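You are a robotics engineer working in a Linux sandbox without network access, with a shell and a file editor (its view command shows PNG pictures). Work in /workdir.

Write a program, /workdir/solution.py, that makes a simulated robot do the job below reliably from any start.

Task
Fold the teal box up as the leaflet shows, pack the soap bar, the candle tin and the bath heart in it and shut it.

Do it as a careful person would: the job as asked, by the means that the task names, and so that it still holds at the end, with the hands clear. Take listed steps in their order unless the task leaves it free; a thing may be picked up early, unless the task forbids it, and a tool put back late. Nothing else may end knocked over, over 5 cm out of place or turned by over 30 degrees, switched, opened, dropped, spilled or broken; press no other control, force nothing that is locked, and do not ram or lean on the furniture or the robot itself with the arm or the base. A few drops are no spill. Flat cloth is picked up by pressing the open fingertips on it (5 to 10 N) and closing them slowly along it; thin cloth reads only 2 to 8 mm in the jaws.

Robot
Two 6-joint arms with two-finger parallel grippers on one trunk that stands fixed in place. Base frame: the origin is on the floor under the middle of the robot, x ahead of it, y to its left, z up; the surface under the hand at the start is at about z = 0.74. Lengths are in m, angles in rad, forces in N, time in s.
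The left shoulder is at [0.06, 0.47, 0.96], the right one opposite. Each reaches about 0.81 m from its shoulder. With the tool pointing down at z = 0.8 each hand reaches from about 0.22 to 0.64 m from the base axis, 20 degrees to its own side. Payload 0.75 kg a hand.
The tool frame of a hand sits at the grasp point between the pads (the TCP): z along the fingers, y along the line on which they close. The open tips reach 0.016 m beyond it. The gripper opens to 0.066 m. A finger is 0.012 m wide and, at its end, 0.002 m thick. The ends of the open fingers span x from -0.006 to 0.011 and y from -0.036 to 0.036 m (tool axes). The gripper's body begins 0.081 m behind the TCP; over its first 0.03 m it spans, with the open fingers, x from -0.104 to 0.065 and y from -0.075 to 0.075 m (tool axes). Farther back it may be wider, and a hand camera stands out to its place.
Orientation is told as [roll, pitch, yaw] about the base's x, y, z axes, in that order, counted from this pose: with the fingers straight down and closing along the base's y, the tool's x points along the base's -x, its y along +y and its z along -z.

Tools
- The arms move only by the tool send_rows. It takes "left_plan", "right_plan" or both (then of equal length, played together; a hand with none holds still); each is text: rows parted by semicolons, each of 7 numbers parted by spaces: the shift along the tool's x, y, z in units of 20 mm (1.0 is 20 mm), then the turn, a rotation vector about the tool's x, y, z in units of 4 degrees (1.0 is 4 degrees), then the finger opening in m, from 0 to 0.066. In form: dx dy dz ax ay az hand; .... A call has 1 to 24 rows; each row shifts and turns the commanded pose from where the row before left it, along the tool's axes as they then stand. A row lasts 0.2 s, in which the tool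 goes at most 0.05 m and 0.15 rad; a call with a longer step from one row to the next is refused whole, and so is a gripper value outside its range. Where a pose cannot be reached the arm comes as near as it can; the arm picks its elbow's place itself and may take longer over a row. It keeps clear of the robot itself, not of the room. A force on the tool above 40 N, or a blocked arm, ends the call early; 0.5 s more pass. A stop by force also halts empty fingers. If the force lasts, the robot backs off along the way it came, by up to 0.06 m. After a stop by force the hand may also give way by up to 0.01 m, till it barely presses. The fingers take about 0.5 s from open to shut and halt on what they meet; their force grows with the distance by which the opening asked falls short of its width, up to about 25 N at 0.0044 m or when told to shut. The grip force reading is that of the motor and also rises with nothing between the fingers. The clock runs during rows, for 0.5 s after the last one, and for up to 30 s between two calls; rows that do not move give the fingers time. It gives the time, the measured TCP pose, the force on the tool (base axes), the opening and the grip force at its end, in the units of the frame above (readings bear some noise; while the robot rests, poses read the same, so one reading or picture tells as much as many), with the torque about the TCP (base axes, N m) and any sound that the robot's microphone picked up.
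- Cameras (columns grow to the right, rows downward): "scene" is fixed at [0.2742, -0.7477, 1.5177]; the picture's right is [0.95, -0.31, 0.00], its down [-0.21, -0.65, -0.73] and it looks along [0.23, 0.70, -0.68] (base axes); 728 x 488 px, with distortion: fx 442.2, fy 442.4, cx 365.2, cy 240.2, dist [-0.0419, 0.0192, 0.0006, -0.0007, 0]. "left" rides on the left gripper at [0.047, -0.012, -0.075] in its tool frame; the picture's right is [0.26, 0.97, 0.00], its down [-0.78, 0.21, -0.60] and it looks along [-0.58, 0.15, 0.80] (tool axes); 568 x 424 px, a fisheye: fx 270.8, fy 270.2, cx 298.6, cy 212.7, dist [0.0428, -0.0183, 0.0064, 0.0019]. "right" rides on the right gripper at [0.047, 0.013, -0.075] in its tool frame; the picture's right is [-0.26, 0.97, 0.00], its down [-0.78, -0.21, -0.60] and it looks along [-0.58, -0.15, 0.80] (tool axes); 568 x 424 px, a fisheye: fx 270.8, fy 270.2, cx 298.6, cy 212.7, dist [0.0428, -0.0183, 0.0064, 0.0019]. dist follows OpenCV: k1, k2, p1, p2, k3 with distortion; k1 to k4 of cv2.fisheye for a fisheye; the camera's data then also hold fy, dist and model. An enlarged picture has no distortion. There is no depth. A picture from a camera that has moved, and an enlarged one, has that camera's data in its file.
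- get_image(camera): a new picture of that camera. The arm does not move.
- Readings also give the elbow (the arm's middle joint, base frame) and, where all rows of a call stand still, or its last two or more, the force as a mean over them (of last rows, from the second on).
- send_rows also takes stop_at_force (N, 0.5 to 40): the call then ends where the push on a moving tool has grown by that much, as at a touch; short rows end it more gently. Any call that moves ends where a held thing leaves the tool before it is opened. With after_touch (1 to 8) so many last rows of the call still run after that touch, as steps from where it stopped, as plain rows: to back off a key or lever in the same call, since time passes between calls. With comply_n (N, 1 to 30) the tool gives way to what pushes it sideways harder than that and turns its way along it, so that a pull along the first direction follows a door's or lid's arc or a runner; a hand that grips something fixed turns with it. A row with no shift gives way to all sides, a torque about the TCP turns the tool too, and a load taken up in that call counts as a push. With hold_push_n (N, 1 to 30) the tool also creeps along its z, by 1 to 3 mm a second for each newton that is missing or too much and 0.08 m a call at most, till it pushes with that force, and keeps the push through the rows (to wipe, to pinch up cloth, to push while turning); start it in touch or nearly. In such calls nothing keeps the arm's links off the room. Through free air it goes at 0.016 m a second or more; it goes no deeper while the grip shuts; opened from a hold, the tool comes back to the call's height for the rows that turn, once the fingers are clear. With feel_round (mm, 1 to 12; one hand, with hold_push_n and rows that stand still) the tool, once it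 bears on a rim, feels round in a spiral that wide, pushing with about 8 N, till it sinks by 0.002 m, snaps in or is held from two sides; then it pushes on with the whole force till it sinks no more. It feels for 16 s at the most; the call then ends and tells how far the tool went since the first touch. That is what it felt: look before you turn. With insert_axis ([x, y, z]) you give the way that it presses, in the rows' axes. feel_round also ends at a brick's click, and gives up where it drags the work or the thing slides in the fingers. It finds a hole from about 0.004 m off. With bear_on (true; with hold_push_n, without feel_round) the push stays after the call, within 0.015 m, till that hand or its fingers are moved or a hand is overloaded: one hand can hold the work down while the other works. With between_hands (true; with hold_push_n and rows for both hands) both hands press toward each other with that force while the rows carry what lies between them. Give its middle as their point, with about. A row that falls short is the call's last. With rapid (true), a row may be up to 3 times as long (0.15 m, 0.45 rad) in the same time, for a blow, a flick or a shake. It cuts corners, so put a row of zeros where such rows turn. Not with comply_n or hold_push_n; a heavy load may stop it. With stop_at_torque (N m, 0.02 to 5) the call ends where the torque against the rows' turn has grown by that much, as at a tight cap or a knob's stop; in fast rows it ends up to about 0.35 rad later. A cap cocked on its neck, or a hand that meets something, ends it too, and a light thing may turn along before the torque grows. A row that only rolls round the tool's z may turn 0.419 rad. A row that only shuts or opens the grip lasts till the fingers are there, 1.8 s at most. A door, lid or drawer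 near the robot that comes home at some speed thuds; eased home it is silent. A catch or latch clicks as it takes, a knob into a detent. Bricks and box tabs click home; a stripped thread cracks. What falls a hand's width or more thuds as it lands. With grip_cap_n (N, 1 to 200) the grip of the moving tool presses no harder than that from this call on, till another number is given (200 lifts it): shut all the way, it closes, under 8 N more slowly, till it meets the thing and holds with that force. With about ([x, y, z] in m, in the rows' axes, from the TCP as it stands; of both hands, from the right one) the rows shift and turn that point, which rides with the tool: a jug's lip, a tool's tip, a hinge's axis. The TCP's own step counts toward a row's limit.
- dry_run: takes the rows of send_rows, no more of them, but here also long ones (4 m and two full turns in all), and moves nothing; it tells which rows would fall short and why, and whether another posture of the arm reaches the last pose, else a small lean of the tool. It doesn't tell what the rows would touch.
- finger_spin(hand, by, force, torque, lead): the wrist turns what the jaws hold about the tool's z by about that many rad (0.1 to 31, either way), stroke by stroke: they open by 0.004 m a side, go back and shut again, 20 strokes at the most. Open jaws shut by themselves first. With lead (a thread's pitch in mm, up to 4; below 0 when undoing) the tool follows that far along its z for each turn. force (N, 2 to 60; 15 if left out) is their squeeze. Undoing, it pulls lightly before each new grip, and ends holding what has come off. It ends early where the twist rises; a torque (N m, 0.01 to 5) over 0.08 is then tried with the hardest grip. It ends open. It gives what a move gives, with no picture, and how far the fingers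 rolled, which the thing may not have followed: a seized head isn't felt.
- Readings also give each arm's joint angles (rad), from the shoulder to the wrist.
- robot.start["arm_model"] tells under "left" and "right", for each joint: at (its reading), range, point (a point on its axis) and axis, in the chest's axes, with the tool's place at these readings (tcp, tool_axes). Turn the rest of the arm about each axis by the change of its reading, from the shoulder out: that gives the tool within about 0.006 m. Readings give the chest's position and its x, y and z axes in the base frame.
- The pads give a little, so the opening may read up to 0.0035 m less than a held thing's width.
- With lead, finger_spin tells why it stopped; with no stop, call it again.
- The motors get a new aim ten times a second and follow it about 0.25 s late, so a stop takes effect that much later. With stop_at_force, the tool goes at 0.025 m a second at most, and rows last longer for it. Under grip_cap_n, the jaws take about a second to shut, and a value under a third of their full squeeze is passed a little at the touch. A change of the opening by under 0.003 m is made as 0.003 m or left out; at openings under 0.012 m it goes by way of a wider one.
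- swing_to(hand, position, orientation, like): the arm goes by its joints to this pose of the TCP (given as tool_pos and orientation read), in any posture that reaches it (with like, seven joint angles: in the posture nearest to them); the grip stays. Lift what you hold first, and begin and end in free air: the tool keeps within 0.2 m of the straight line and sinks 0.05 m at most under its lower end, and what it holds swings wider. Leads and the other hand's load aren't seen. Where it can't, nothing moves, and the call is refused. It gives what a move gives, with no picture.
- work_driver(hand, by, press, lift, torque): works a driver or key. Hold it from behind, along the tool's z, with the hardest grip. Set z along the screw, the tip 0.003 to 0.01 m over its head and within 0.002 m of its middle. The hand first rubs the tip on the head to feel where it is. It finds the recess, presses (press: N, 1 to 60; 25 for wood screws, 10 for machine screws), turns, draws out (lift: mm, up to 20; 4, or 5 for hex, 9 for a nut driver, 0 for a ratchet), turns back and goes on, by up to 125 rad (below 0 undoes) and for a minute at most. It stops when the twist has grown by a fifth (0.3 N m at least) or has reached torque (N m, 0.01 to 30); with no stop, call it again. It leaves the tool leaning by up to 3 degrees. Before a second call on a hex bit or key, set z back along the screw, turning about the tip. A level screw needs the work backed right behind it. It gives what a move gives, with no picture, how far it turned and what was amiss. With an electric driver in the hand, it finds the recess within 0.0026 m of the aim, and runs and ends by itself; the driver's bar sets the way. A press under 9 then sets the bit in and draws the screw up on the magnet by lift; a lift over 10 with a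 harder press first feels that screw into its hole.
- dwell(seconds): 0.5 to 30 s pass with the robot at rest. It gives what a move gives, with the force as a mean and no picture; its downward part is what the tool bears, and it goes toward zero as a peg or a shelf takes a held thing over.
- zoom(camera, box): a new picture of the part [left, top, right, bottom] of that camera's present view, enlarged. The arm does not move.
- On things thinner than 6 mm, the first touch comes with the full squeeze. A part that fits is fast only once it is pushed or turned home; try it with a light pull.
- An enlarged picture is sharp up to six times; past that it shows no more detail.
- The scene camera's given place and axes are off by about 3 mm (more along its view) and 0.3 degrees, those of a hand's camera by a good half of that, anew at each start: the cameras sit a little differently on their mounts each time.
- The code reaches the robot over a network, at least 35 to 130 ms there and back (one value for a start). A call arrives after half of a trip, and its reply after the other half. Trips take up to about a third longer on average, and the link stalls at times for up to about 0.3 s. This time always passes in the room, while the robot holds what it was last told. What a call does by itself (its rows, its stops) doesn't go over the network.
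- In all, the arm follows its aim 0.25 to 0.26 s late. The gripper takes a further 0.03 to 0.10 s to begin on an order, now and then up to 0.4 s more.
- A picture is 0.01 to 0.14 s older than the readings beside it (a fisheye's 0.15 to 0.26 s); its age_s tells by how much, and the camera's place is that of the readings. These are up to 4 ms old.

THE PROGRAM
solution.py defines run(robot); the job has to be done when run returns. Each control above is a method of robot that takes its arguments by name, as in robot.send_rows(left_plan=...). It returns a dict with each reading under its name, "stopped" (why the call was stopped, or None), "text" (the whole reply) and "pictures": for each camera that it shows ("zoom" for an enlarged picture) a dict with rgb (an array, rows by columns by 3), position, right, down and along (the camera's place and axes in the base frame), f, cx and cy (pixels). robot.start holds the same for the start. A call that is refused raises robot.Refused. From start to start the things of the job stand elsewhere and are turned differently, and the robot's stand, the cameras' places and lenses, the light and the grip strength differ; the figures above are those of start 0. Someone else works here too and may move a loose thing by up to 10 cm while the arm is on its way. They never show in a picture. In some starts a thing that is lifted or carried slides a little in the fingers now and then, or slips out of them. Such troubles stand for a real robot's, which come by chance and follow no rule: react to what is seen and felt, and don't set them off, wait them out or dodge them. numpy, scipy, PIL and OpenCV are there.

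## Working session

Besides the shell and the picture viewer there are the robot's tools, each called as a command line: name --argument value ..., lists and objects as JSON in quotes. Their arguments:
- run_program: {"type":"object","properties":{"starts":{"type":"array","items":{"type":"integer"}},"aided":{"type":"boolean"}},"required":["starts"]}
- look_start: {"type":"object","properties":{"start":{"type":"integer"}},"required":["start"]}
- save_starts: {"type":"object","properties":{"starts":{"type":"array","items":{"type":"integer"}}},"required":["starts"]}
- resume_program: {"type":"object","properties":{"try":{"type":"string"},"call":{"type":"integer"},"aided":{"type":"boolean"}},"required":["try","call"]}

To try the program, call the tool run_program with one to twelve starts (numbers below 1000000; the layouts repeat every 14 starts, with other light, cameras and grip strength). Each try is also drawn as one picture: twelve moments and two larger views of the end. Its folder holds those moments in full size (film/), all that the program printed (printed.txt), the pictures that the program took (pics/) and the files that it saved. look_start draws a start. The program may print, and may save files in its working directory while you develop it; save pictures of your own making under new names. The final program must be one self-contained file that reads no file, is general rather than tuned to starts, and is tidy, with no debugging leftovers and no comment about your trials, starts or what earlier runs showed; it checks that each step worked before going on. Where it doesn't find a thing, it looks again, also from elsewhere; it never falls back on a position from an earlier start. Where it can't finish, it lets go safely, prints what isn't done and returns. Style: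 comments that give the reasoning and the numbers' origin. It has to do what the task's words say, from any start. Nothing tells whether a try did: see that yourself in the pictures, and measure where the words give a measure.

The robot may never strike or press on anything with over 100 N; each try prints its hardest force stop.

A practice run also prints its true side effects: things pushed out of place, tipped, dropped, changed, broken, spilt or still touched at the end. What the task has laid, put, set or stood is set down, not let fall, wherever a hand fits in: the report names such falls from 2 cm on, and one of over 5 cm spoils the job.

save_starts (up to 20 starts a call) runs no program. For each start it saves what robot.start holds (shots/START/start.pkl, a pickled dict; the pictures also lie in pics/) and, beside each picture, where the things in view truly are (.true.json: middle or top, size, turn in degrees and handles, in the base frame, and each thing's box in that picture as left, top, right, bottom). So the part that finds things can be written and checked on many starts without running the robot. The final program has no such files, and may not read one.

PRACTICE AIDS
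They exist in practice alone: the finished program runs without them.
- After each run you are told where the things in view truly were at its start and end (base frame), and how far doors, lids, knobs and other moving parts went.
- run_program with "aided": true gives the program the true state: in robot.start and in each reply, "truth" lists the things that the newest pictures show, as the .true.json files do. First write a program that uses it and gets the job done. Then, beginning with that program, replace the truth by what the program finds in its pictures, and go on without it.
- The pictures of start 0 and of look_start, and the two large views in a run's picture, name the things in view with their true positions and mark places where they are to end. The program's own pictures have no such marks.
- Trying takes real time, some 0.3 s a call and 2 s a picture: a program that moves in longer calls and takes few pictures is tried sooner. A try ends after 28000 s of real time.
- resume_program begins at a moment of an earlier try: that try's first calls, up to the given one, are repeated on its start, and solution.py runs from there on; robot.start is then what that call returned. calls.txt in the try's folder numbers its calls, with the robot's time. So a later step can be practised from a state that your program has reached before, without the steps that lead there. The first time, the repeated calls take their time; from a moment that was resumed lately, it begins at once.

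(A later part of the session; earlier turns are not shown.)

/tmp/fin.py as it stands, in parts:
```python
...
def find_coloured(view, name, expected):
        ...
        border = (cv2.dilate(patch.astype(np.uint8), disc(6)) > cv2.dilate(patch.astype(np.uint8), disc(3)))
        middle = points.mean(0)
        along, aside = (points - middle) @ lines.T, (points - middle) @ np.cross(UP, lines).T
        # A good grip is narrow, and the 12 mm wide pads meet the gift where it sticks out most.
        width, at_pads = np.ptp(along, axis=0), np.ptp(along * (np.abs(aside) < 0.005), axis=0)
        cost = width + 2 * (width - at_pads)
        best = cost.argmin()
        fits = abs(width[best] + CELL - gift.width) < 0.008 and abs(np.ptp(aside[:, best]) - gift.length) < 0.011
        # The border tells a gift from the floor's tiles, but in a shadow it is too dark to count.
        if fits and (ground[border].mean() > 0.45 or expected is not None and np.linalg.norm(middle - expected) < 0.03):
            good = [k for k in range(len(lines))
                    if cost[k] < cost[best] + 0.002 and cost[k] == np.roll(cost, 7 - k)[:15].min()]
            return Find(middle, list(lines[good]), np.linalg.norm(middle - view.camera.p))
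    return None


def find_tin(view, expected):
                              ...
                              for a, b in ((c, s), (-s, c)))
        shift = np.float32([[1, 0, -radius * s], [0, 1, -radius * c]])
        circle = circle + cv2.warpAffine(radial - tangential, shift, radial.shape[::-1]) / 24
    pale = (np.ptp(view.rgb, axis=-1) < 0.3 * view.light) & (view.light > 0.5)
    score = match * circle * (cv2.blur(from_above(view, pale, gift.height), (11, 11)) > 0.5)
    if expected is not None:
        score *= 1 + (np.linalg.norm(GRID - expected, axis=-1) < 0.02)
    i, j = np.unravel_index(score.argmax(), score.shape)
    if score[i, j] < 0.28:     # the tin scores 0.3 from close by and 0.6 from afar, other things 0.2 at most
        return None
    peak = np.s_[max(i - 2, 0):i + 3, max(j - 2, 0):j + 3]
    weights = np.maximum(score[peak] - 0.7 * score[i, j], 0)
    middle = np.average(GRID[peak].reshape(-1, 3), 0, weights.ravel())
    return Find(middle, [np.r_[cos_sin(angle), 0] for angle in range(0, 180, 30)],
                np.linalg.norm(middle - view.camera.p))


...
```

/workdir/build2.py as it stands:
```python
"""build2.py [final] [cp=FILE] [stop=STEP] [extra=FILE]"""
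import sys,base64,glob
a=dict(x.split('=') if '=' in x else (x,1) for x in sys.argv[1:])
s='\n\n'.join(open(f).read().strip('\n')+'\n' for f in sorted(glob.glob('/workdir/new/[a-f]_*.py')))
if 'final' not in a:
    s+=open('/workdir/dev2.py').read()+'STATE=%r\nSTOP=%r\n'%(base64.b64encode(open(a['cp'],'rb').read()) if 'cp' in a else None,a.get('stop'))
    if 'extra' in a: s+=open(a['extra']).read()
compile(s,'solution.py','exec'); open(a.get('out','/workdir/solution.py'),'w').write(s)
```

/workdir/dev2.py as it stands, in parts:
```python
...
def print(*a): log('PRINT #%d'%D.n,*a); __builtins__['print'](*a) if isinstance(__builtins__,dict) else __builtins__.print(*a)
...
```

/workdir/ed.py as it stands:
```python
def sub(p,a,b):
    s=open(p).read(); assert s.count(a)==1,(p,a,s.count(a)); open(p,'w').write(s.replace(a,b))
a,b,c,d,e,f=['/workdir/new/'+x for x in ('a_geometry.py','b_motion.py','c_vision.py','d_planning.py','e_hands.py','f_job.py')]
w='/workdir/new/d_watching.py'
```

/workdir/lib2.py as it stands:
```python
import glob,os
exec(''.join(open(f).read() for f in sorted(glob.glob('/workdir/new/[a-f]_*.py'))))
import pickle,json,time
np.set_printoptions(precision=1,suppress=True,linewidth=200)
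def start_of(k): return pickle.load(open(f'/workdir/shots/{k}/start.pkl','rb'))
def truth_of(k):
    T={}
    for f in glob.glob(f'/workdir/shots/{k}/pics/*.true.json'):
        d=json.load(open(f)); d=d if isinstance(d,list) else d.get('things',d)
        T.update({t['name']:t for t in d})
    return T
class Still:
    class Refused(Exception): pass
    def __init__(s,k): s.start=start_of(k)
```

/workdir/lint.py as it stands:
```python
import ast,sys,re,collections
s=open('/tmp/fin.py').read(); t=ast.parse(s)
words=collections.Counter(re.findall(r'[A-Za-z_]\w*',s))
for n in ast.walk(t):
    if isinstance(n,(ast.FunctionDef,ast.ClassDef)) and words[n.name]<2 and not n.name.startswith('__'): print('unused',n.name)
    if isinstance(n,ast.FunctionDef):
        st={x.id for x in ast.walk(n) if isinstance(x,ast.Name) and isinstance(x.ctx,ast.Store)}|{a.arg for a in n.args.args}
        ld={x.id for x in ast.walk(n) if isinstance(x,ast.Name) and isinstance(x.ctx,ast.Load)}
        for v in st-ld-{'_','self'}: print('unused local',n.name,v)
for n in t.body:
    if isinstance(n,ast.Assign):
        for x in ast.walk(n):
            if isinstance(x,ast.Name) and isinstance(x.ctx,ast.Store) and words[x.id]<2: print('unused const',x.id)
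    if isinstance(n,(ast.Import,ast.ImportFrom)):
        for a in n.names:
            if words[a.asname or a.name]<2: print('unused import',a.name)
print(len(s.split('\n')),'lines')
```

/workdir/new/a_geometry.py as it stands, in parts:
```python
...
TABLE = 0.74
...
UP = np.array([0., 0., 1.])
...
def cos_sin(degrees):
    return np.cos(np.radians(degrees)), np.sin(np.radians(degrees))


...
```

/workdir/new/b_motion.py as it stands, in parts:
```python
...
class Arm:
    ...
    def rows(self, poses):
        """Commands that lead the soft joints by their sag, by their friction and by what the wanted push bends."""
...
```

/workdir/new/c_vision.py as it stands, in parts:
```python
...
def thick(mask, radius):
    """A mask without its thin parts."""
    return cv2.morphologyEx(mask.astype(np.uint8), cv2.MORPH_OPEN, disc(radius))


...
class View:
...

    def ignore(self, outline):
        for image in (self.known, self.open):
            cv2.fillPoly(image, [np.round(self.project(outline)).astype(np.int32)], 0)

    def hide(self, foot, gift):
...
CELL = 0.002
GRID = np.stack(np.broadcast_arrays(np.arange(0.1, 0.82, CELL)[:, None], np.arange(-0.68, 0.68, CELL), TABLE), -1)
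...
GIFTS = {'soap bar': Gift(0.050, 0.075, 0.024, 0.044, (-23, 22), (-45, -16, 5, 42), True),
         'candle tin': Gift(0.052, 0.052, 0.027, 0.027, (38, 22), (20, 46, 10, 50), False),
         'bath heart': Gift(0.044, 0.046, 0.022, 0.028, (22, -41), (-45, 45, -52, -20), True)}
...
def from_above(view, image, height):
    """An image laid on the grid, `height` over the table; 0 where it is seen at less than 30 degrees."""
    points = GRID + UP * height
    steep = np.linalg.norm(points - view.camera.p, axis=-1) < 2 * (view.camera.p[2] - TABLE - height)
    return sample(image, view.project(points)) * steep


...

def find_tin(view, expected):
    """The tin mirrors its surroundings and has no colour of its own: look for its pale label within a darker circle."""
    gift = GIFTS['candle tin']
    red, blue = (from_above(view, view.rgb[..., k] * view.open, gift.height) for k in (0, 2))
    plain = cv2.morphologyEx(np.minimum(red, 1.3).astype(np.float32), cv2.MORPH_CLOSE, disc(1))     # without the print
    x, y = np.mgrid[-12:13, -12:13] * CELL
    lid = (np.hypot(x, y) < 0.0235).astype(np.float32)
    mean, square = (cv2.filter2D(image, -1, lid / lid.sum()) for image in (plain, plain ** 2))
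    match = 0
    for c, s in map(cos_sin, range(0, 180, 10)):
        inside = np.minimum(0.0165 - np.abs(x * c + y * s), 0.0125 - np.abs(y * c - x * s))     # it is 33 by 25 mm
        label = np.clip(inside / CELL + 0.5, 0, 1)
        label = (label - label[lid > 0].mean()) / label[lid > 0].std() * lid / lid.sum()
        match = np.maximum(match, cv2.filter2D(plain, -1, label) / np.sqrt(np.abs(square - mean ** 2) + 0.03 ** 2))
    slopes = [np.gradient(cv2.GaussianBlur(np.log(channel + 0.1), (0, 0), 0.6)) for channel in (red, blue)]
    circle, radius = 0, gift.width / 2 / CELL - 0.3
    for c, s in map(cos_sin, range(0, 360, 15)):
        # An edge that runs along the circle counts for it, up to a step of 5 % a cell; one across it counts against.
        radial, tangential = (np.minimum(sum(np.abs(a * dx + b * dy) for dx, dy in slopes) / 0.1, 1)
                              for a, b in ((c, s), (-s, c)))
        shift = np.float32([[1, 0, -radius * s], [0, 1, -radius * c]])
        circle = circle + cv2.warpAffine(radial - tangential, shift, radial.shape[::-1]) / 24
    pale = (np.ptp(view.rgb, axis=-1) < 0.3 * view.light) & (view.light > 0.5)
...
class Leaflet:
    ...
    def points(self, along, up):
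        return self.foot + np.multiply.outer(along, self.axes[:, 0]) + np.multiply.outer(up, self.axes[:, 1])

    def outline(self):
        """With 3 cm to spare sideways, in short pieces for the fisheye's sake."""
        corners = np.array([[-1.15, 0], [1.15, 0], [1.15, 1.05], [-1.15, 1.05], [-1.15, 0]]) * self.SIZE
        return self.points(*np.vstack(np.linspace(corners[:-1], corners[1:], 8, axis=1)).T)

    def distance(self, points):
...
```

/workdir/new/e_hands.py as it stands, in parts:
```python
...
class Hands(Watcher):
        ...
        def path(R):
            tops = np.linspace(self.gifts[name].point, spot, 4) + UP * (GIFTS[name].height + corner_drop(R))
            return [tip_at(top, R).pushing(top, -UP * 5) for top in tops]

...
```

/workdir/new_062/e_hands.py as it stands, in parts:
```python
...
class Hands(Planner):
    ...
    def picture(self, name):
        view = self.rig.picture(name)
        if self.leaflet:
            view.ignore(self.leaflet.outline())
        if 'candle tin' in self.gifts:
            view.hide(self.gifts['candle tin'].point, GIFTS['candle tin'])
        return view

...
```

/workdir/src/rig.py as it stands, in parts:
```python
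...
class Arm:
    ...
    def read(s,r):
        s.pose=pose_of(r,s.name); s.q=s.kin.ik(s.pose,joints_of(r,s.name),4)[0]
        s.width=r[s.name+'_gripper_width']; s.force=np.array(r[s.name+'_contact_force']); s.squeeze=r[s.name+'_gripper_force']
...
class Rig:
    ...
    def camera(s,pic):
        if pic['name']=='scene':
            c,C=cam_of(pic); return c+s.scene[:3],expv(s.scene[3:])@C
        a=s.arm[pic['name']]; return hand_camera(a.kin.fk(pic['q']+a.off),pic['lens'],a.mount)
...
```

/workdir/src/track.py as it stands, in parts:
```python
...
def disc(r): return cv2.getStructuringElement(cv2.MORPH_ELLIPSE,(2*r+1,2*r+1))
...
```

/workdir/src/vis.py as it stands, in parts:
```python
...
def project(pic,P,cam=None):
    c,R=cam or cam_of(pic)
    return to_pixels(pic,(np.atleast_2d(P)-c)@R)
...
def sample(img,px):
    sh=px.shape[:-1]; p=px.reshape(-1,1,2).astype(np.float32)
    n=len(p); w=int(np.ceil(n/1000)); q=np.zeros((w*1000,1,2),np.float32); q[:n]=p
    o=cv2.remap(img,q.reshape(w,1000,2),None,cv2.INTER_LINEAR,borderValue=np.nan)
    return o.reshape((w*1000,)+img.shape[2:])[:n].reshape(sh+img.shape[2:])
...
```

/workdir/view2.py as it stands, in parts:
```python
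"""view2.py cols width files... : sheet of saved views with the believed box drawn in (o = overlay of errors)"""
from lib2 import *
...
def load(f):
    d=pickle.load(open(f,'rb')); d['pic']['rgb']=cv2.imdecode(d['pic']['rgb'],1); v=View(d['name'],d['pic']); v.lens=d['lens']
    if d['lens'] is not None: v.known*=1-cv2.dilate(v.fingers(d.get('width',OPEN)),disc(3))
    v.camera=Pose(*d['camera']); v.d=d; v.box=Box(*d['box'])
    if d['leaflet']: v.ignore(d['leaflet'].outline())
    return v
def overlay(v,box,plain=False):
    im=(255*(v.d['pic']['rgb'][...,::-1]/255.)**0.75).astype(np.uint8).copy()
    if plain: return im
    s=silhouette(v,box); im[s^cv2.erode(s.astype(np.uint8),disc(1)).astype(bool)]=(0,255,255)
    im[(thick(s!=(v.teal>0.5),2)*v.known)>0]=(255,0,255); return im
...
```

```bash
cd /workdir && python3 - <<'EOF'
from ed import *
sub(c,'''    def ignore(self, outline):
        for image in (self.known, self.open):
            cv2.fillPoly(image, [np.round(self.project(outline)).astype(np.int32)], 0)
''','''    def ignore(self, tiles):
        ahead = ((tiles - self.camera.p) @ self.camera.R[:, 2] > 0).all(1)
        for tile in np.round(self.project(tiles[ahead])).astype(np.int32):
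            cv2.fillConvexPoly(self.open, tile, 0)
        self.known *= self.open
''')
sub(c,'''    def outline(self):
        """With 3 cm to spare sideways, in short pieces for the fisheye's sake."""
        corners = np.array([[-1.15, 0], [1.15, 0], [1.15, 1.05], [-1.15, 1.05], [-1.15, 0]]) * self.SIZE
        return self.points(*np.vstack(np.linspace(corners[:-1], corners[1:], 8, axis=1)).T)
''','''    def tiles(self):
        """The card with 3 cm to spare sideways, in small pieces, since a part of it may lie behind a camera."""
        grid = self.points(*np.meshgrid(np.linspace(-0.24, 0.24, 13), np.linspace(0, 0.315, 9)))
        return np.stack([grid[:-1, :-1], grid[:-1, 1:], grid[1:, 1:], grid[1:, :-1]], 2).reshape(-1, 4, 3)
''')
sub(c,'''    plain = cv2.morphologyEx(np.minimum(red, 1.3).astype(np.float32), cv2.MORPH_CLOSE, disc(1))     # without the print
    x, y = np.mgrid[-12:13, -12:13] * CELL
    lid = (np.hypot(x, y) < 0.0235).astype(np.float32)
    mean, square = (cv2.filter2D(image, -1, lid / lid.sum()) for image in (plain, plain ** 2))
    match = 0
    for c, s in map(cos_sin, range(0, 180, 10)):
        inside = np.minimum(0.0165 - np.abs(x * c + y * s), 0.0125 - np.abs(y * c - x * s))     # it is 33 by 25 mm
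        label = np.clip(inside / CELL + 0.5, 0, 1)
        label = (label - label[lid > 0].mean()) / label[lid > 0].std() * lid / lid.sum()
        match = np.maximum(match, cv2.filter2D(plain, -1, label) / np.sqrt(np.abs(square - mean ** 2) + 0.03 ** 2))
''','''    red, blue = np.minimum([red, blue], 1.3)     # glints
    # On a lid that shines as brightly as the label, that still stands out by its cream colour.
    match = np.maximum(label_match(red), label_match(2 * red - 1.5 * blue))
''')
sub(c,'''def find_tin(view, expected):
''','''def label_match(image):
    """Over the grid: the correlation with the tin's label, 33 by 25 mm, on its lid, in the best of all turns."""
    plain = cv2.morphologyEx(image.astype(np.float32), cv2.MORPH_CLOSE, disc(1))     # without the print
    x, y = np.mgrid[-12:13, -12:13] * CELL
    lid = (np.hypot(x, y) < 0.0235).astype(np.float32)
    mean, square = (cv2.filter2D(values, -1, lid / lid.sum()) for values in (plain, plain ** 2))
    match = 0
    for c, s in map(cos_sin, range(0, 180, 10)):
        inside = np.minimum(0.0165 - np.abs(x * c + y * s), 0.0125 - np.abs(y * c - x * s))
        label = np.clip(inside / CELL + 0.5, 0, 1)
        label = (label - label[lid > 0].mean()) / label[lid > 0].std() * lid / lid.sum()
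        match = np.maximum(match, cv2.filter2D(plain, -1, label))
    return match / np.sqrt(np.abs(square - mean ** 2) + 0.03 ** 2)


def find_tin(view, expected):
''')
s=open(w).read().replace('leaflet.outline()','leaflet.tiles()'); open(w,'w').write(s)
s=open('view2.py').read().replace("['leaflet'].outline()","['leaflet'].tiles()"); open('view2.py','w').write(s)
EOF
cat > t17.py <<'EOF'
from view2 import *
import random
from multiprocessing import Pool
def cands(view,name):
    gift,(red,green,blue)=GIFTS[name],np.moveaxis(view.rgb,-1,0)
    if name=='soap bar': colour=((red - blue > 0.17 * red + 0.11) & (red - green > 0.12 * red + 0.02) & (green - blue > 0.25 * (red - blue)))
    else: colour = (red - green > 0.2 * red + 0.02) & (blue > green)
    colour=thick(colour,2)
    low, high = from_above(view, colour, 0.001) > 0.5, from_above(view, colour, gift.height - 0.001) > 0.5
    ground = from_above(view, view.table | (view.teal > 0.5), 0.001) > 0.5
    count, labels = cv2.connectedComponents(low.astype(np.uint8))
    lines = np.array([[*cos_sin(angle), 0] for angle in range(0, 180, 3)]); out=[]
    for label in range(1,count):
        patch=labels==label; points=GRID[patch&high]
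        if not 0.55 < len(points) * CELL ** 2 / (gift.width * gift.length) < 1.4: continue
        border = (cv2.dilate(patch.astype(np.uint8), disc(6)) > cv2.dilate(patch.astype(np.uint8), disc(3)))
        middle=points.mean(0); along, aside = (points - middle) @ lines.T, (points - middle) @ np.cross(UP, lines).T
        width, at_pads = np.ptp(along, axis=0), np.ptp(along * (np.abs(aside) < 0.005), axis=0)
        best=(width+2*(width-at_pads)).argmin()
        if abs(width[best] + CELL - gift.width) < 0.008 and abs(np.ptp(aside[:, best]) - gift.length) < 0.011: out.append((middle,ground[border].mean()))
    return out
def one(f):
    v=load(f); T={t['name']:t for t in v.d['truth'] or []}; rows=[]
    if v.d['truth'] is None: return rows
    for name in ('soap bar','bath heart'):
        for m,g in cands(v,name):
            ok=name in T and np.linalg.norm(m[:2]-T[name]['centre'][:2])<0.04
            held=name in T and T[name]['centre'][2]>0.762
            if not held: rows.append((f,name,ok,g,m))
    x=find_tin(v,None)
    if x is not None:
        name='candle tin'
        ok=name in T and np.linalg.norm(x.point[:2]-T[name]['centre'][:2])<0.04
        held=name in T and T[name]['centre'][2]>0.762
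        if not held: rows.append((f,name,ok,1,x.point))
    return rows
if __name__=='__main__':
    fs=[f for f in sorted(glob.glob('runs/0[56]*/v*.pkl')) if int(f.split('/')[1][:3])>=57]
    random.seed(0); fs=random.sample(fs,min(len(fs),900)); print(len(fs))
    with Pool(4) as p: rows=sum(p.map(one,fs),[])
    for name in GIFTS:
        t=[r[3] for r in rows if r[1]==name and r[2]]; print(name,len(t),np.percentile(t,[0,2,5,10,50])*100)
    for r in rows:
        if not r[2]: print(r[0],r[1],'%.2f'%r[3],(r[4]*1000).round())
EOF
nproc; time python3 t17.py; python3 - <<'EOF'
import sys; sys.path.insert(0,'/workdir')
from view2 import *
for n in (409,418,427):
    v=load(glob.glob('runs/063_start104/v%04d_*'%n)[0]); x=find_tin(v,None); y=find_tin(v,np.r_[.611,-.376,TABLE]); print(n,x and x.point*1000,y and y.point*1000)
EOF
```

```text
2
900
soap bar 96 [45.1 55.9 59.5 65.4 90.6]
candle tin 151 [100. 100. 100. 100. 100.]
bath heart 130 [ 62.3  68.3  76.6  87.8 100. ]
runs/061_start15/v0469_l.pkl soap bar 0.25 [185. -36. 740.]
runs/062_start17/v0435_r.pkl candle tin 1.00 [ 443. -473.  740.]
409 [ 611.8 -376.   740. ] [ 611.8 -376.   740. ]
418 [ 612.7 -376.6  740. ] [ 612.7 -376.6  740. ]
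427 [ 612.2 -376.9  740. ] [ 612.2 -376.9  740. ]
real	7m7.250s
user	12m49.181s
sys	1m10.034s
```

```bash
cd /workdir && python3 - <<'EOF'
from view2 import *
ims=[]
for f,p in (('runs/061_start15/v0469_l.pkl',[.185,-.036,.75]),('runs/062_start17/v0435_r.pkl',[.443,-.473,.767]),(glob.glob('runs/063_start103/v0030_*')[0],[.231,.29,.75])):
    v=load(f); im=overlay(v,None,True); q=v.project(np.array(p)).astype(int); cv2.circle(im,tuple(map(int,q)),30,(0,0,255),1); ims.append(im)
    print([(t['name'],t['centre']) for t in v.d['truth'] or [] if 'centre' in t and t['name'] in GIFTS],v.d['by'])
cv2.imwrite('pics/s.png',np.hstack(ims))
EOF
```

```text
[('soap bar', [0.408, 0.027, 0.755]), ('candle tin', [0.328, 0.029, 0.756]), ('bath heart', [0.366, 0.091, 0.754])] carry:1724
[('soap bar', [0.406, -0.021, 0.755]), ('candle tin', [0.484, -0.442, 0.753]), ('bath heart', [0.295, 0.532, 0.751])] sight:1682
[] survey:1372
```

View /workdir/pics/s.png

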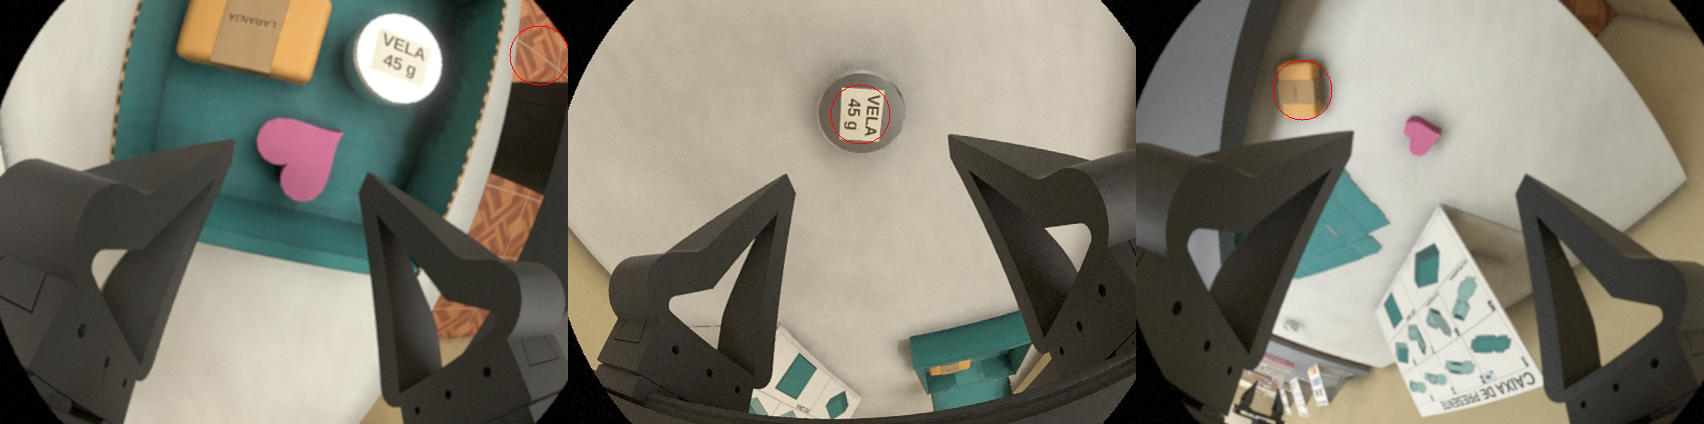

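```bash
cd /workdir && python3 - <<'EOF'
from ed import *
sub(c,"ground[border].mean() > 0.45","ground[border].mean() > 0.3")
sub(c,"# The border tells a gift from the floor's tiles, but in a shadow it is too dark to count.","# The border tells a gift from the floor's tiles, though in a shadow more than half of it is too dark to count.")
sub(c,"# the tin scores 0.3 from close by and 0.6 from afar","# the tin scores 0.4 from close by and 0.6 from afar")
EOF
python3 build2.py final out=/tmp/fin.py; python3 lint.py; python3 build2.py; tail -5 solution.py
```

```text
unused run
2217 lines
    except SystemExit: log('stopped on purpose')
    except Exception: log(traceback.format_exc())
    log('end #%d %.0f s'%(D.n,D.t),dict((k,v) for k,v in D.job.count.items() if v>2))
STATE=None
STOP=None
```

run_program --starts '[105,106,107,108,109,110,111]'

```text
start 105: the program ran to its end; ended at 993 s after 474 calls; force stops 0; side effects: none; picture: runs/068_start105/film.png
truly, at the start (base frame, m): teal box middle [0.377, 0.031, 0.741], turned 171.0 degrees; soap bar middle [0.629, 0.256, 0.752], turned -62.0 degrees; teal box inside top [0.377, 0.03, 0.743], turned 171.0 degrees; candle tin middle [0.544, -0.276, 0.753], turned -43.0 degrees; bath heart middle [0.403, 0.335, 0.751], turned -8.0 degrees; teal box back wall middle [0.36, -0.085, 0.741], turned to -0.0 degrees (shut 90.0, open 0.0); teal box lid middle [0.343, -0.195, 0.741], turned to 0.0 degrees (shut 90.0, open 0.0); teal box right back ear middle [0.249, -0.067, 0.741], turned to 0.0 degrees (shut 90.0, open 0.0); teal box wall top middle [0.4, 0.176, 0.741], turned to -0.0 degrees (shut 90.0, open 0.0); teal box inner wall middle [0.404, 0.204, 0.741], turned to 0.0 degrees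 (shut 90.0, open 0.0); teal box front wall middle [0.395, 0.147, 0.741], turned to -0.0 degrees (shut 90.0, open 0.0); teal box right lid wing middle [0.241, -0.183, 0.741], turned to 0.0 degrees (shut 90.0, open 0.0); teal box right front ear middle [0.285, 0.165, 0.741], turned to -0.0 degrees (shut 90.0, open 0.0); teal box left back ear middle [0.47, -0.101, 0.741], turned to 0.0 degrees (shut 90.0, open 0.0); teal box left lid wing middle [0.443, -0.214, 0.741], turned to 0.0 degrees (shut 90.0, open 0.0); teal box right side middle [0.267, 0.048, 0.741], turned to 0.0 degrees (shut 90.0, open 0.0)
truly, at the end (base frame, m): teal box middle [0.367, 0.037, 0.741], turned 176.0 degrees; teal box wall top middle [0.373, 0.125, 0.792], turned to 94.1 degrees (shut 90.0, open 0.0); teal box lid flap middle [0.373, 0.117, 0.776], turned to 88.5 degrees (shut 90.0, open 0.0); teal box front wall middle [0.373, 0.129, 0.767], turned to 89.5 degrees (shut 90.0, open 0.0); teal box lid middle [0.367, 0.03, 0.795], turned to 91.0 degrees (shut 90.0, open 0.0); teal box right lid wing middle [0.286, 0.039, 0.775], turned to 92.6 degrees (shut 90.0, open 0.0); teal box right side middle [0.281, 0.043, 0.767], turned to 90.3 degrees (shut 90.0, open 0.0); teal box left side middle [0.453, 0.031, 0.767], turned to 91.4 degrees (shut 90.0, open 0.0); teal box back wall middle [0.361, -0.055, 0.767], turned to 87.5 degrees (shut 90.0, open 0.0)
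truly, parts that move: teal box back wall turns from 90 (shut) to 0 (open) degrees: -0 at the start, -1.4 to 90.5 on the way, 87.5 at the end; teal box lid turns from 90 (shut) to 0 (open) degrees: 0 at the start, -1.3 to 91 on the way, 91 at the end; teal box right back ear turns from 90 (shut) to 0 (open) degrees: 0 at the start, -73.8 to 172 on the way, 90.4 at the end; teal box wall top turns from 90 (shut) to 0 (open) degrees: -0 at the start, -0.6 to 98.1 on the way, 94.1 at the end; teal box inner wall turns from 90 (shut) to 0 (open) degrees: 0 at the start, 0 to 109.4 on the way, 85 at the end; teal box front wall turns from 90 (shut) to 0 (open) degrees: -0 at the start, -0.1 to 90.6 on the way, 89.5 at the end; teal box right lid wing turns from 90 (shut) to 0 (open) degrees: 0 at the start, 0 to 172 on the way, 92.6 at the end; teal box right front ear turns from 90 (shut) to 0 (open) degrees: -0 at the start, -73.8 to 172 on the way, 89.6 at the end
The box is folded, packed and shut.

start 106: the program ran to its end; ended at 1085 s after 540 calls; force stops 0; side effects: none; picture: runs/068_start106/film.png
truly, at the start (base frame, m): teal box middle [0.389, 0.11, 0.741], turned 174.0 degrees; soap bar middle [0.572, 0.12, 0.752], turned -113.0 degrees; teal box inside top [0.389, 0.108, 0.743], turned 174.0 degrees; candle tin middle [0.564, -0.203, 0.753], turned 83.0 degrees; bath heart middle [0.403, 0.371, 0.751], turned -23.0 degrees; teal box wall top middle [0.405, 0.255, 0.741], turned to -0.0 degrees (shut 90.0, open 0.0); teal box inner wall middle [0.408, 0.284, 0.741], turned to 0.0 degrees (shut 90.0, open 0.0); teal box right back ear middle [0.265, 0.006, 0.741], turned to 0.0 degrees (shut 90.0, open 0.0); teal box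 front wall middle [0.402, 0.227, 0.741], turned to -0.0 degrees (shut 90.0, open 0.0); teal box right lid wing middle [0.263, -0.111, 0.741], turned to 0.0 degrees (shut 90.0, open 0.0); teal box right front ear middle [0.29, 0.239, 0.741], turned to -0.0 degrees (shut 90.0, open 0.0); teal box back wall middle [0.377, -0.007, 0.741], turned to -0.0 degrees (shut 90.0, open 0.0); teal box lid middle [0.365, -0.118, 0.741], turned to 0.0 degrees (shut 90.0, open 0.0); teal box left front ear middle [0.513, 0.215, 0.741], turned to -0.0 degrees (shut 90.0, open 0.0); teal box right side middle [0.278, 0.122, 0.741], turned to 0.0 degrees (shut 90.0, open 0.0); teal box left back ear middle [0.488, -0.018, 0.741], turned to 0.0 degrees (shut 90.0, open 0.0)
truly, at the end (base frame, m): teal box wall top middle [0.386, 0.135, 0.792], turned to 94.6 degrees (shut 90.0, open 0.0); teal box front wall middle [0.387, 0.138, 0.767], turned to 89.5 degrees (shut 90.0, open 0.0); teal box lid flap middle [0.386, 0.127, 0.769], turned to 86.6 degrees (shut 90.0, open 0.0); teal box inner wall middle [0.386, 0.131, 0.767], turned to 84.6 degrees (shut 90.0, open 0.0); teal box lid middle [0.38, 0.04, 0.791], turned to 93.2 degrees (shut 90.0, open 0.0); teal box right lid wing middle [0.3, 0.048, 0.771], turned to 93.1 degrees (shut 90.0, open 0.0); teal box right side middle [0.295, 0.052, 0.767], turned to 90.4 degrees (shut 90.0, open 0.0); teal box left side middle [0.467, 0.041, 0.767], turned to 91.4 degrees (shut 90.0, open 0.0); teal box back wall middle [0.375, -0.046, 0.767], turned to 87.7 degrees (shut 90.0, open 0.0); leaflet middle [0.76, 0.143, 0.873], turned -88.0 degrees
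truly, parts that move: teal box wall top turns from 90 (shut) to 0 (open) degrees: -0 at the start, -0 to 98.2 on the way, 94.6 at the end; teal box inner wall turns from 90 (shut) to 0 (open) degrees: 0 at the start, 0 to 109.3 on the way, 84.6 at the end; teal box right back ear turns from 90 (shut) to 0 (open) degrees: 0 at the start, -68.6 to 172 on the way, 90.6 at the end; teal box front wall turns from 90 (shut) to 0 (open) degrees: -0 at the start, -0.1 to 90.7 on the way, 89.5 at the end; teal box right lid wing turns from 90 (shut) to 0 (open) degrees: 0 at the start, 0 to 172 on the way, 93.1 at the end; teal box right front ear turns from 90 (shut) to 0 (open) degrees: -0 at the start, -68.7 to 172 on the way, 89.6 at the end; teal box back wall turns from 90 (shut) to 0 (open) degrees: -0 at the start, -1.9 to 90.5 on the way, 87.7 at the end; teal box lid turns from 90 (shut) to 0 (open) degrees: 0 at the start, -1.4 to 93.2 on the way, 93.2 at the end
Backing off: the jaws missed the bath heart.
Backing off: the bath heart is not where it was.
The box is folded, packed and shut.

start 107: the program ran to its end; ended at 1101 s after 506 calls; force stops 1, the hardest at 46 N; side effects: none; picture: runs/068_start107/film.png
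truly, at the start (base frame, m): teal box middle [0.431, -0.029, 0.741], turned 168.0 degrees; soap bar middle [0.351, 0.316, 0.752], turned 31.0 degrees; teal box inside top [0.431, -0.031, 0.743], turned 168.0 degrees; candle tin middle [0.647, -0.351, 0.753], turned -170.0 degrees; bath heart middle [0.288, 0.165, 0.751], turned 108.0 degrees; teal box right front ear middle [0.346, 0.109, 0.741], turned to -0.0 degrees (shut 90.0, open 0.0); teal box wall top middle [0.462, 0.114, 0.741], turned to -0.0 degrees (shut 90.0, open 0.0); teal box front wall middle [0.456, 0.085, 0.741], turned to -0.0 degrees (shut 90.0, open 0.0); teal box right side middle [0.322, -0.006, 0.741], turned to 0.0 degrees (shut 90.0, open 0.0); teal box inner wall middle [0.468, 0.141, 0.741], turned to 0.0 degrees (shut 90.0, open 0.0); teal box right back ear middle [0.298, -0.12, 0.741], turned to 0.0 degrees (shut 90.0, open 0.0); teal box back wall middle [0.407, -0.144, 0.741], turned to -0.0 degrees (shut 90.0, open 0.0); teal box right lid wing middle [0.284, -0.236, 0.741], turned to 0.0 degrees (shut 90.0, open 0.0); teal box left front ear middle [0.565, 0.062, 0.741], turned to -0.0 degrees (shut 90.0, open 0.0); teal box lid middle [0.384, -0.254, 0.741], turned to 0.0 degrees (shut 90.0, open 0.0); teal box left side middle [0.541, -0.053, 0.741], turned to 0.0 degrees (shut 90.0, open 0.0)
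truly, at the end (base frame, m): teal box wall top middle [0.395, 0.134, 0.792], turned to 94.2 degrees (shut 90.0, open 0.0); teal box front wall middle [0.396, 0.137, 0.767], turned to 89.5 degrees (shut 90.0, open 0.0); teal box lid flap middle [0.395, 0.125, 0.769], turned to 86.6 degrees (shut 90.0, open 0.0); teal box inner wall middle [0.395, 0.13, 0.767], turned to 85.0 degrees (shut 90.0, open 0.0); teal box lid middle [0.389, 0.038, 0.791], turned to 93.1 degrees (shut 90.0, open 0.0); teal box right side middle [0.303, 0.051, 0.767], turned to 90.3 degrees (shut 90.0, open 0.0); teal box left side middle [0.475, 0.039, 0.767], turned to 90.3 degrees (shut 90.0, open 0.0); teal box back wall middle [0.383, -0.047, 0.767], turned to 87.7 degrees (shut 90.0, open 0.0)
truly, parts that move: teal box right front ear turns from 90 (shut) to 0 (open) degrees: -0 at the start, -69 to 172 on the way, 89.6 at the end; teal box wall top turns from 90 (shut) to 0 (open) degrees: -0 at the start, -0.3 to 97.6 on the way, 94.2 at the end; teal box front wall turns from 90 (shut) to 0 (open) degrees: -0 at the start, -0.1 to 90.8 on the way, 89.5 at the end; teal box right side turns from 90 (shut) to 0 (open) degrees: 0 at the start, 0 to 158 on the way, 90.3 at the end; teal box inner wall turns from 90 (shut) to 0 (open) degrees: 0 at the start, 0 to 109.2 on the way, 85 at the end; teal box right back ear turns from 90 (shut) to 0 (open) degrees: 0 at the start, -68.9 to 172 on the way, 90.6 at the end; teal box back wall turns from 90 (shut) to 0 (open) degrees: -0 at the start, -1.1 to 90.5 on the way, 87.7 at the end; teal box right lid wing turns from 90 (shut) to 0 (open) degrees: 0 at the start, 0 to 172 on the way, 93.1 at the end
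Backing off: stopped in row 3 (left hand): the held thing left the tool; the commanded pose is now the measured one.
Backing off: stopped in row 18 (right hand): the force on the tool passed its limit at 46 N (the readings are from after the stop); the commanded pose is now the measured one.
The box is folded, packed and shut.

start 108: the program ran to its end; ended at 1096 s after 513 calls; force stops 0; side effects: none; picture: runs/068_start108/film.png
truly, at the start (base frame, m): teal box middle [0.394, 0.065, 0.741], turned 162.0 degrees; soap bar middle [0.419, 0.336, 0.752], turned -4.0 degrees; teal box inside top [0.393, 0.063, 0.743], turned 162.0 degrees; candle tin middle [0.508, -0.422, 0.753], turned 4.0 degrees; bath heart middle [0.655, 0.305, 0.751], turned 59.0 degrees; teal box back wall middle [0.358, -0.047, 0.741], turned to -0.0 degrees (shut 90.0, open 0.0); teal box lid middle [0.323, -0.153, 0.741], turned to 0.0 degrees (shut 90.0, open 0.0); teal box right back ear middle [0.251, -0.012, 0.741], turned to 0.0 degrees (shut 90.0, open 0.0); teal box left back ear middle [0.464, -0.08, 0.741], turned to 0.0 degrees (shut 90.0, open 0.0); teal box right lid wing middle [0.225, -0.125, 0.741], turned to 0.0 degrees (shut 90.0, open 0.0); teal box left lid wing middle [0.419, -0.188, 0.741], turned to 0.0 degrees (shut 90.0, open 0.0); teal box lid flap middle [0.29, -0.255, 0.741], turned to 0.0 degrees (shut 90.0, open 0.0); teal box right side middle [0.287, 0.099, 0.741], turned to 0.0 degrees (shut 90.0, open 0.0); teal box left side middle [0.5, 0.031, 0.741], turned to 0.0 degrees (shut 90.0, open 0.0); teal box right front ear middle [0.323, 0.211, 0.741], turned to -0.0 degrees (shut 90.0, open 0.0); teal box wall top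 middle [0.438, 0.204, 0.741], turned to -0.0 degrees (shut 90.0, open 0.0)
truly, at the end (base frame, m): teal box wall top middle [0.375, 0.128, 0.792], turned to 94.1 degrees (shut 90.0, open 0.0); teal box front wall middle [0.375, 0.131, 0.767], turned to 89.5 degrees (shut 90.0, open 0.0); teal box lid flap middle [0.375, 0.119, 0.769], turned to 86.7 degrees (shut 90.0, open 0.0); teal box inner wall middle [0.375, 0.124, 0.767], turned to 85.1 degrees (shut 90.0, open 0.0); teal box lid middle [0.374, 0.032, 0.791], turned to 93.0 degrees (shut 90.0, open 0.0); teal box right side middle [0.288, 0.039, 0.767], turned to 90.4 degrees (shut 90.0, open 0.0); teal box left side middle [0.46, 0.039, 0.767], turned to 91.5 degrees (shut 90.0, open 0.0); teal box back wall middle [0.374, -0.054, 0.767], turned to 87.6 degrees (shut 90.0, open 0.0)
truly, parts that move: teal box back wall turns from 90 (shut) to 0 (open) degrees: -0 at the start, -1.2 to 90.5 on the way, 87.6 at the end; teal box lid turns from 90 (shut) to 0 (open) degrees: 0 at the start, -1.6 to 93 on the way, 93 at the end; teal box right back ear turns from 90 (shut) to 0 (open) degrees: 0 at the start, -68.6 to 172 on the way, 90.3 at the end; teal box left back ear turns from 90 (shut) to 0 (open) degrees: 0 at the start, -75.9 to 168.8 on the way, 89.5 at the end; teal box right lid wing turns from 90 (shut) to 0 (open) degrees: 0 at the start, 0 to 172 on the way, 93.3 at the end; teal box left lid wing turns from 90 (shut) to 0 (open) degrees: 0 at the start, 0 to 172 on the way, 93.4 at the end; teal box lid flap turns from 90 (shut) to 0 (open) degrees: 0 at the start, 0 to 118 on the way, 86.7 at the end; teal box right side turns from 90 (shut) to 0 (open) degrees: 0 at the start, 0 to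 157.9 on the way, 90.4 at the end
Backing off: stopped in row 5 (left hand): the held thing left the tool; the commanded pose is now the measured one.
The box is folded, packed and shut.

start 109: the program ran to its end; ended at 1015 s after 495 calls; force stops 0; side effects: none; picture: runs/068_start109/film.png
truly, at the start (base frame, m): teal box middle [0.44, -0.056, 0.741], turned -7.0 degrees; soap bar middle [0.328, 0.366, 0.752], turned -107.0 degrees; teal box inside top [0.441, -0.054, 0.743], turned -7.0 degrees; candle tin middle [0.587, -0.309, 0.753], turned 100.0 degrees; bath heart middle [0.482, 0.382, 0.751], turned 118.0 degrees; teal box left front ear middle [0.314, -0.159, 0.741], turned to -0.0 degrees (shut 90.0, open 0.0); teal box left lid wing middle [0.369, 0.188, 0.741], turned to 0.0 degrees (shut 90.0, open 0.0); teal box left side middle [0.329, -0.042, 0.741], turned to 0.0 degrees (shut 90.0, open 0.0); teal box front wall middle [0.426, -0.172, 0.741], turned to -0.0 degrees (shut 90.0, open 0.0); teal box wall top middle [0.422, -0.201, 0.741], turned to -0.0 degrees (shut 90.0, open 0.0); teal box left back ear middle [0.344, 0.074, 0.741], turned to 0.0 degrees (shut 90.0, open 0.0); teal box inner wall middle [0.418, -0.229, 0.741], turned to 0.0 degrees (shut 90.0, open 0.0); teal box lid middle [0.469, 0.171, 0.741], turned to 0.0 degrees (shut 90.0, open 0.0); teal box back wall middle [0.455, 0.06, 0.741], turned to -0.0 degrees (shut 90.0, open 0.0); teal box lid flap middle [0.483, 0.278, 0.741], turned to 0.0 degrees (shut 90.0, open 0.0); teal box right front ear middle [0.537, -0.187, 0.741], turned to -0.0 degrees (shut 90.0, open 0.0)
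truly, at the end (base frame, m): teal box wall top middle [0.393, -0.117, 0.792], turned to 94.4 degrees (shut 90.0, open 0.0); teal box front wall middle [0.393, -0.121, 0.767], turned to 89.5 degrees (shut 90.0, open 0.0); teal box lid flap middle [0.392, -0.109, 0.769], turned to 86.7 degrees (shut 90.0, open 0.0); teal box inner wall middle [0.393, -0.114, 0.767], turned to 84.8 degrees (shut 90.0, open 0.0); teal box lid middle [0.391, -0.022, 0.792], turned to 93.0 degrees (shut 90.0, open 0.0); teal box left lid wing middle [0.31, -0.026, 0.772], turned to 93.0 degrees (shut 90.0, open 0.0); teal box left side middle [0.305, -0.03, 0.767], turned to 91.5 degrees (shut 90.0, open 0.0); teal box right side middle [0.477, -0.027, 0.767], turned to 90.1 degrees (shut 90.0, open 0.0); teal box back wall middle [0.389, 0.064, 0.767], turned to 87.6 degrees (shut 90.0, open 0.0)
truly, parts that move: teal box left front ear turns from 90 (shut) to 0 (open) degrees: -0 at the start, -71.7 to 172 on the way, 89.6 at the end; teal box left lid wing turns from 90 (shut) to 0 (open) degrees: 0 at the start, 0 to 172 on the way, 93 at the end; teal box left side turns from 90 (shut) to 0 (open) degrees: 0 at the start, 0 to 158.8 on the way, 91.5 at the end; teal box front wall turns from 90 (shut) to 0 (open) degrees: -0 at the start, -0.1 to 90.6 on the way, 89.5 at the end; teal box wall top turns from 90 (shut) to 0 (open) degrees: -0 at the start, -0.3 to 97.3 on the way, 94.4 at the end; teal box left back ear turns from 90 (shut) to 0 (open) degrees: 0 at the start, -71.7 to 172 on the way, 91 at the end; teal box inner wall turns from 90 (shut) to 0 (open) degrees: 0 at the start, 0 to 109.2 on the way, 84.8 at the end; teal box lid turns from 90 (shut) to 0 (open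) degrees: 0 at the start, -1.4 to 93 on the way, 93 at the end
Backing off: the jaws missed the soap bar.
Backing off: the soap bar is not where it was.
The box is folded, packed and shut.

start 110: the program ran to its end; ended at 1108 s after 535 calls; force stops 0; side effects: none; picture: runs/068_start110/film.png
truly, at the start (base frame, m): teal box middle [0.411, -0.077, 0.741], turned 168.0 degrees; soap bar middle [0.59, 0.301, 0.752], turned -109.0 degrees; teal box inside top [0.411, -0.079, 0.743], turned 168.0 degrees; candle tin middle [0.51, -0.482, 0.753], turned -84.0 degrees; bath heart middle [0.245, 0.162, 0.751], turned -169.0 degrees; teal box inner wall middle [0.448, 0.093, 0.741], turned to 0.0 degrees (shut 90.0, open 0.0); teal box wall top middle [0.442, 0.066, 0.741], turned to -0.0 degrees (shut 90.0, open 0.0); teal box left lid wing middle [0.462, -0.326, 0.741], turned to 0.0 degrees (shut 90.0, open 0.0); teal box front wall middle [0.436, 0.037, 0.741], turned to -0.0 degrees (shut 90.0, open 0.0); teal box right front ear middle [0.326, 0.061, 0.741], turned to -0.0 degrees (shut 90.0, open 0.0); teal box lid middle [0.363, -0.301, 0.741], turned to 0.0 degrees (shut 90.0, open 0.0); teal box left back ear middle [0.496, -0.215, 0.741], turned to 0.0 degrees (shut 90.0, open 0.0); teal box back wall middle [0.387, -0.192, 0.741], turned to -0.0 degrees (shut 90.0, open 0.0); teal box lid flap middle [0.34, -0.406, 0.741], turned to 0.0 degrees (shut 90.0, open 0.0); teal box right lid wing middle [0.263, -0.283, 0.741], turned to 0.0 degrees (shut 90.0, open 0.0); teal box left front ear middle [0.545, 0.014, 0.741], turned to -0.0 degrees (shut 90.0, open 0.0)
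truly, at the end (base frame, m): teal box wall top middle [0.366, 0.144, 0.792], turned to 92.5 degrees (shut 90.0, open 0.0); teal box front wall middle [0.366, 0.147, 0.767], turned to 89.4 degrees (shut 90.0, open 0.0); teal box inner wall middle [0.366, 0.14, 0.767], turned to 86.7 degrees (shut 90.0, open 0.0); teal box lid flap middle [0.366, 0.136, 0.768], turned to 86.3 degrees (shut 90.0, open 0.0); teal box lid middle [0.362, 0.049, 0.791], turned to 93.5 degrees (shut 90.0, open 0.0); teal box right lid wing middle [0.281, 0.055, 0.771], turned to 91.2 degrees (shut 90.0, open 0.0); teal box right side middle [0.276, 0.06, 0.767], turned to 89.6 degrees (shut 90.0, open 0.0); teal box left side middle [0.449, 0.052, 0.767], turned to 89.6 degrees (shut 90.0, open 0.0); teal box back wall middle [0.358, -0.037, 0.767], turned to 87.6 degrees (shut 90.0, open 0.0)
truly, parts that move: teal box inner wall turns from 90 (shut) to 0 (open) degrees: 0 at the start, 0 to 109.5 on the way, 86.7 at the end; teal box wall top turns from 90 (shut) to 0 (open) degrees: -0 at the start, -0 to 96.9 on the way, 92.5 at the end; teal box left lid wing turns from 90 (shut) to 0 (open) degrees: 0 at the start, 0 to 172 on the way, 92.7 at the end; teal box front wall turns from 90 (shut) to 0 (open) degrees: -0 at the start, -0.1 to 91 on the way, 89.4 at the end; teal box right front ear turns from 90 (shut) to 0 (open) degrees: -0 at the start, -68.8 to 172 on the way, 89.6 at the end; teal box lid turns from 90 (shut) to 0 (open) degrees: 0 at the start, -1.4 to 93.8 on the way, 93.5 at the end; teal box left back ear turns from 90 (shut) to 0 (open) degrees: 0 at the start, -35.7 to 172 on the way, 89.5 at the end; teal box back wall turns from 90 (shut) to 0 (open) degrees: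 -0 at the start, -0.5 to 90.5 on the way, 87.6 at the end
Backing off: the box is not where it was.
The box is folded, packed and shut.

start 111: the program ran to its end; ended at 1001 s after 463 calls; force stops 0; side effects: none; picture: runs/068_start111/film.png
truly, at the start (base frame, m): teal box middle [0.351, 0.048, 0.741], turned 158.0 degrees; soap bar middle [0.324, 0.281, 0.752], turned -140.0 degrees; teal box inside top [0.35, 0.046, 0.743], turned 158.0 degrees; candle tin middle [0.549, -0.397, 0.753], turned 53.0 degrees; bath heart middle [0.379, 0.409, 0.751], turned -101.0 degrees; teal box back wall middle [0.306, -0.061, 0.741], turned to -0.0 degrees (shut 90.0, open 0.0); teal box left back ear middle [0.41, -0.102, 0.741], turned to 0.0 degrees (shut 90.0, open 0.0); teal box lid middle [0.264, -0.164, 0.741], turned to 0.0 degrees (shut 90.0, open 0.0); teal box left lid wing middle [0.357, -0.206, 0.741], turned to 0.0 degrees (shut 90.0, open 0.0); teal box left side middle [0.455, 0.006, 0.741], turned to 0.0 degrees (shut 90.0, open 0.0); teal box right back ear middle [0.203, -0.018, 0.741], turned to 0.0 degrees (shut 90.0, open 0.0); teal box inner wall middle [0.417, 0.21, 0.741], turned to 0.0 degrees (shut 90.0, open 0.0); teal box right lid wing middle [0.168, -0.129, 0.741], turned to 0.0 degrees (shut 90.0, open 0.0); teal box wall top middle [0.406, 0.183, 0.741], turned to -0.0 degrees (shut 90.0, open 0.0); teal box right side middle [0.247, 0.09, 0.741], turned to 0.0 degrees (shut 90.0, open 0.0); teal box front wall middle [0.395, 0.157, 0.741], turned to -0.0 degrees (shut 90.0, open 0.0)
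truly, at the end (base frame, m): teal box wall top middle [0.378, 0.132, 0.792], turned to 93.8 degrees (shut 90.0, open 0.0); teal box front wall middle [0.378, 0.135, 0.767], turned to 89.5 degrees (shut 90.0, open 0.0); teal box lid flap middle [0.378, 0.123, 0.769], turned to 86.6 degrees (shut 90.0, open 0.0); teal box inner wall middle [0.378, 0.128, 0.767], turned to 85.4 degrees (shut 90.0, open 0.0); teal box lid middle [0.378, 0.036, 0.791], turned to 93.2 degrees (shut 90.0, open 0.0); teal box right lid wing middle [0.296, 0.039, 0.771], turned to 91.3 degrees (shut 90.0, open 0.0); teal box right side middle [0.291, 0.043, 0.767], turned to 90.0 degrees (shut 90.0, open 0.0); teal box left side middle [0.464, 0.043, 0.767], turned to 89.7 degrees (shut 90.0, open 0.0); teal box back wall middle [0.378, -0.05, 0.767], turned to 87.6 degrees (shut 90.0, open 0.0); leaflet middle [0.654, 0.009, 0.873], turned -98.0 degrees
truly, parts that move: teal box back wall turns from 90 (shut) to 0 (open) degrees: -0 at the start, -1 to 90.5 on the way, 87.6 at the end; teal box left back ear turns from 90 (shut) to 0 (open) degrees: 0 at the start, -35.9 to 169.7 on the way, 89.9 at the end; teal box lid turns from 90 (shut) to 0 (open) degrees: 0 at the start, 0 to 93.2 on the way, 93.2 at the end; teal box left lid wing turns from 90 (shut) to 0 (open) degrees: 0 at the start, 0 to 172 on the way, 92.2 at the end; teal box left side turns from 90 (shut) to 0 (open) degrees: 0 at the start, 0 to 148.9 on the way, 89.7 at the end; teal box right back ear turns from 90 (shut) to 0 (open) degrees: 0 at the start, -72.3 to 172 on the way, 90.4 at the end; teal box inner wall turns from 90 (shut) to 0 (open) degrees: 0 at the start, 0 to 109.5 on the way, 85.4 at the end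; teal box right lid wing turns from 90 (shut) to 0 (open) degrees: 0 at the start, 0 to 169.7 on the way, 91.3 at the end
The box is folded, packed and shut.
```

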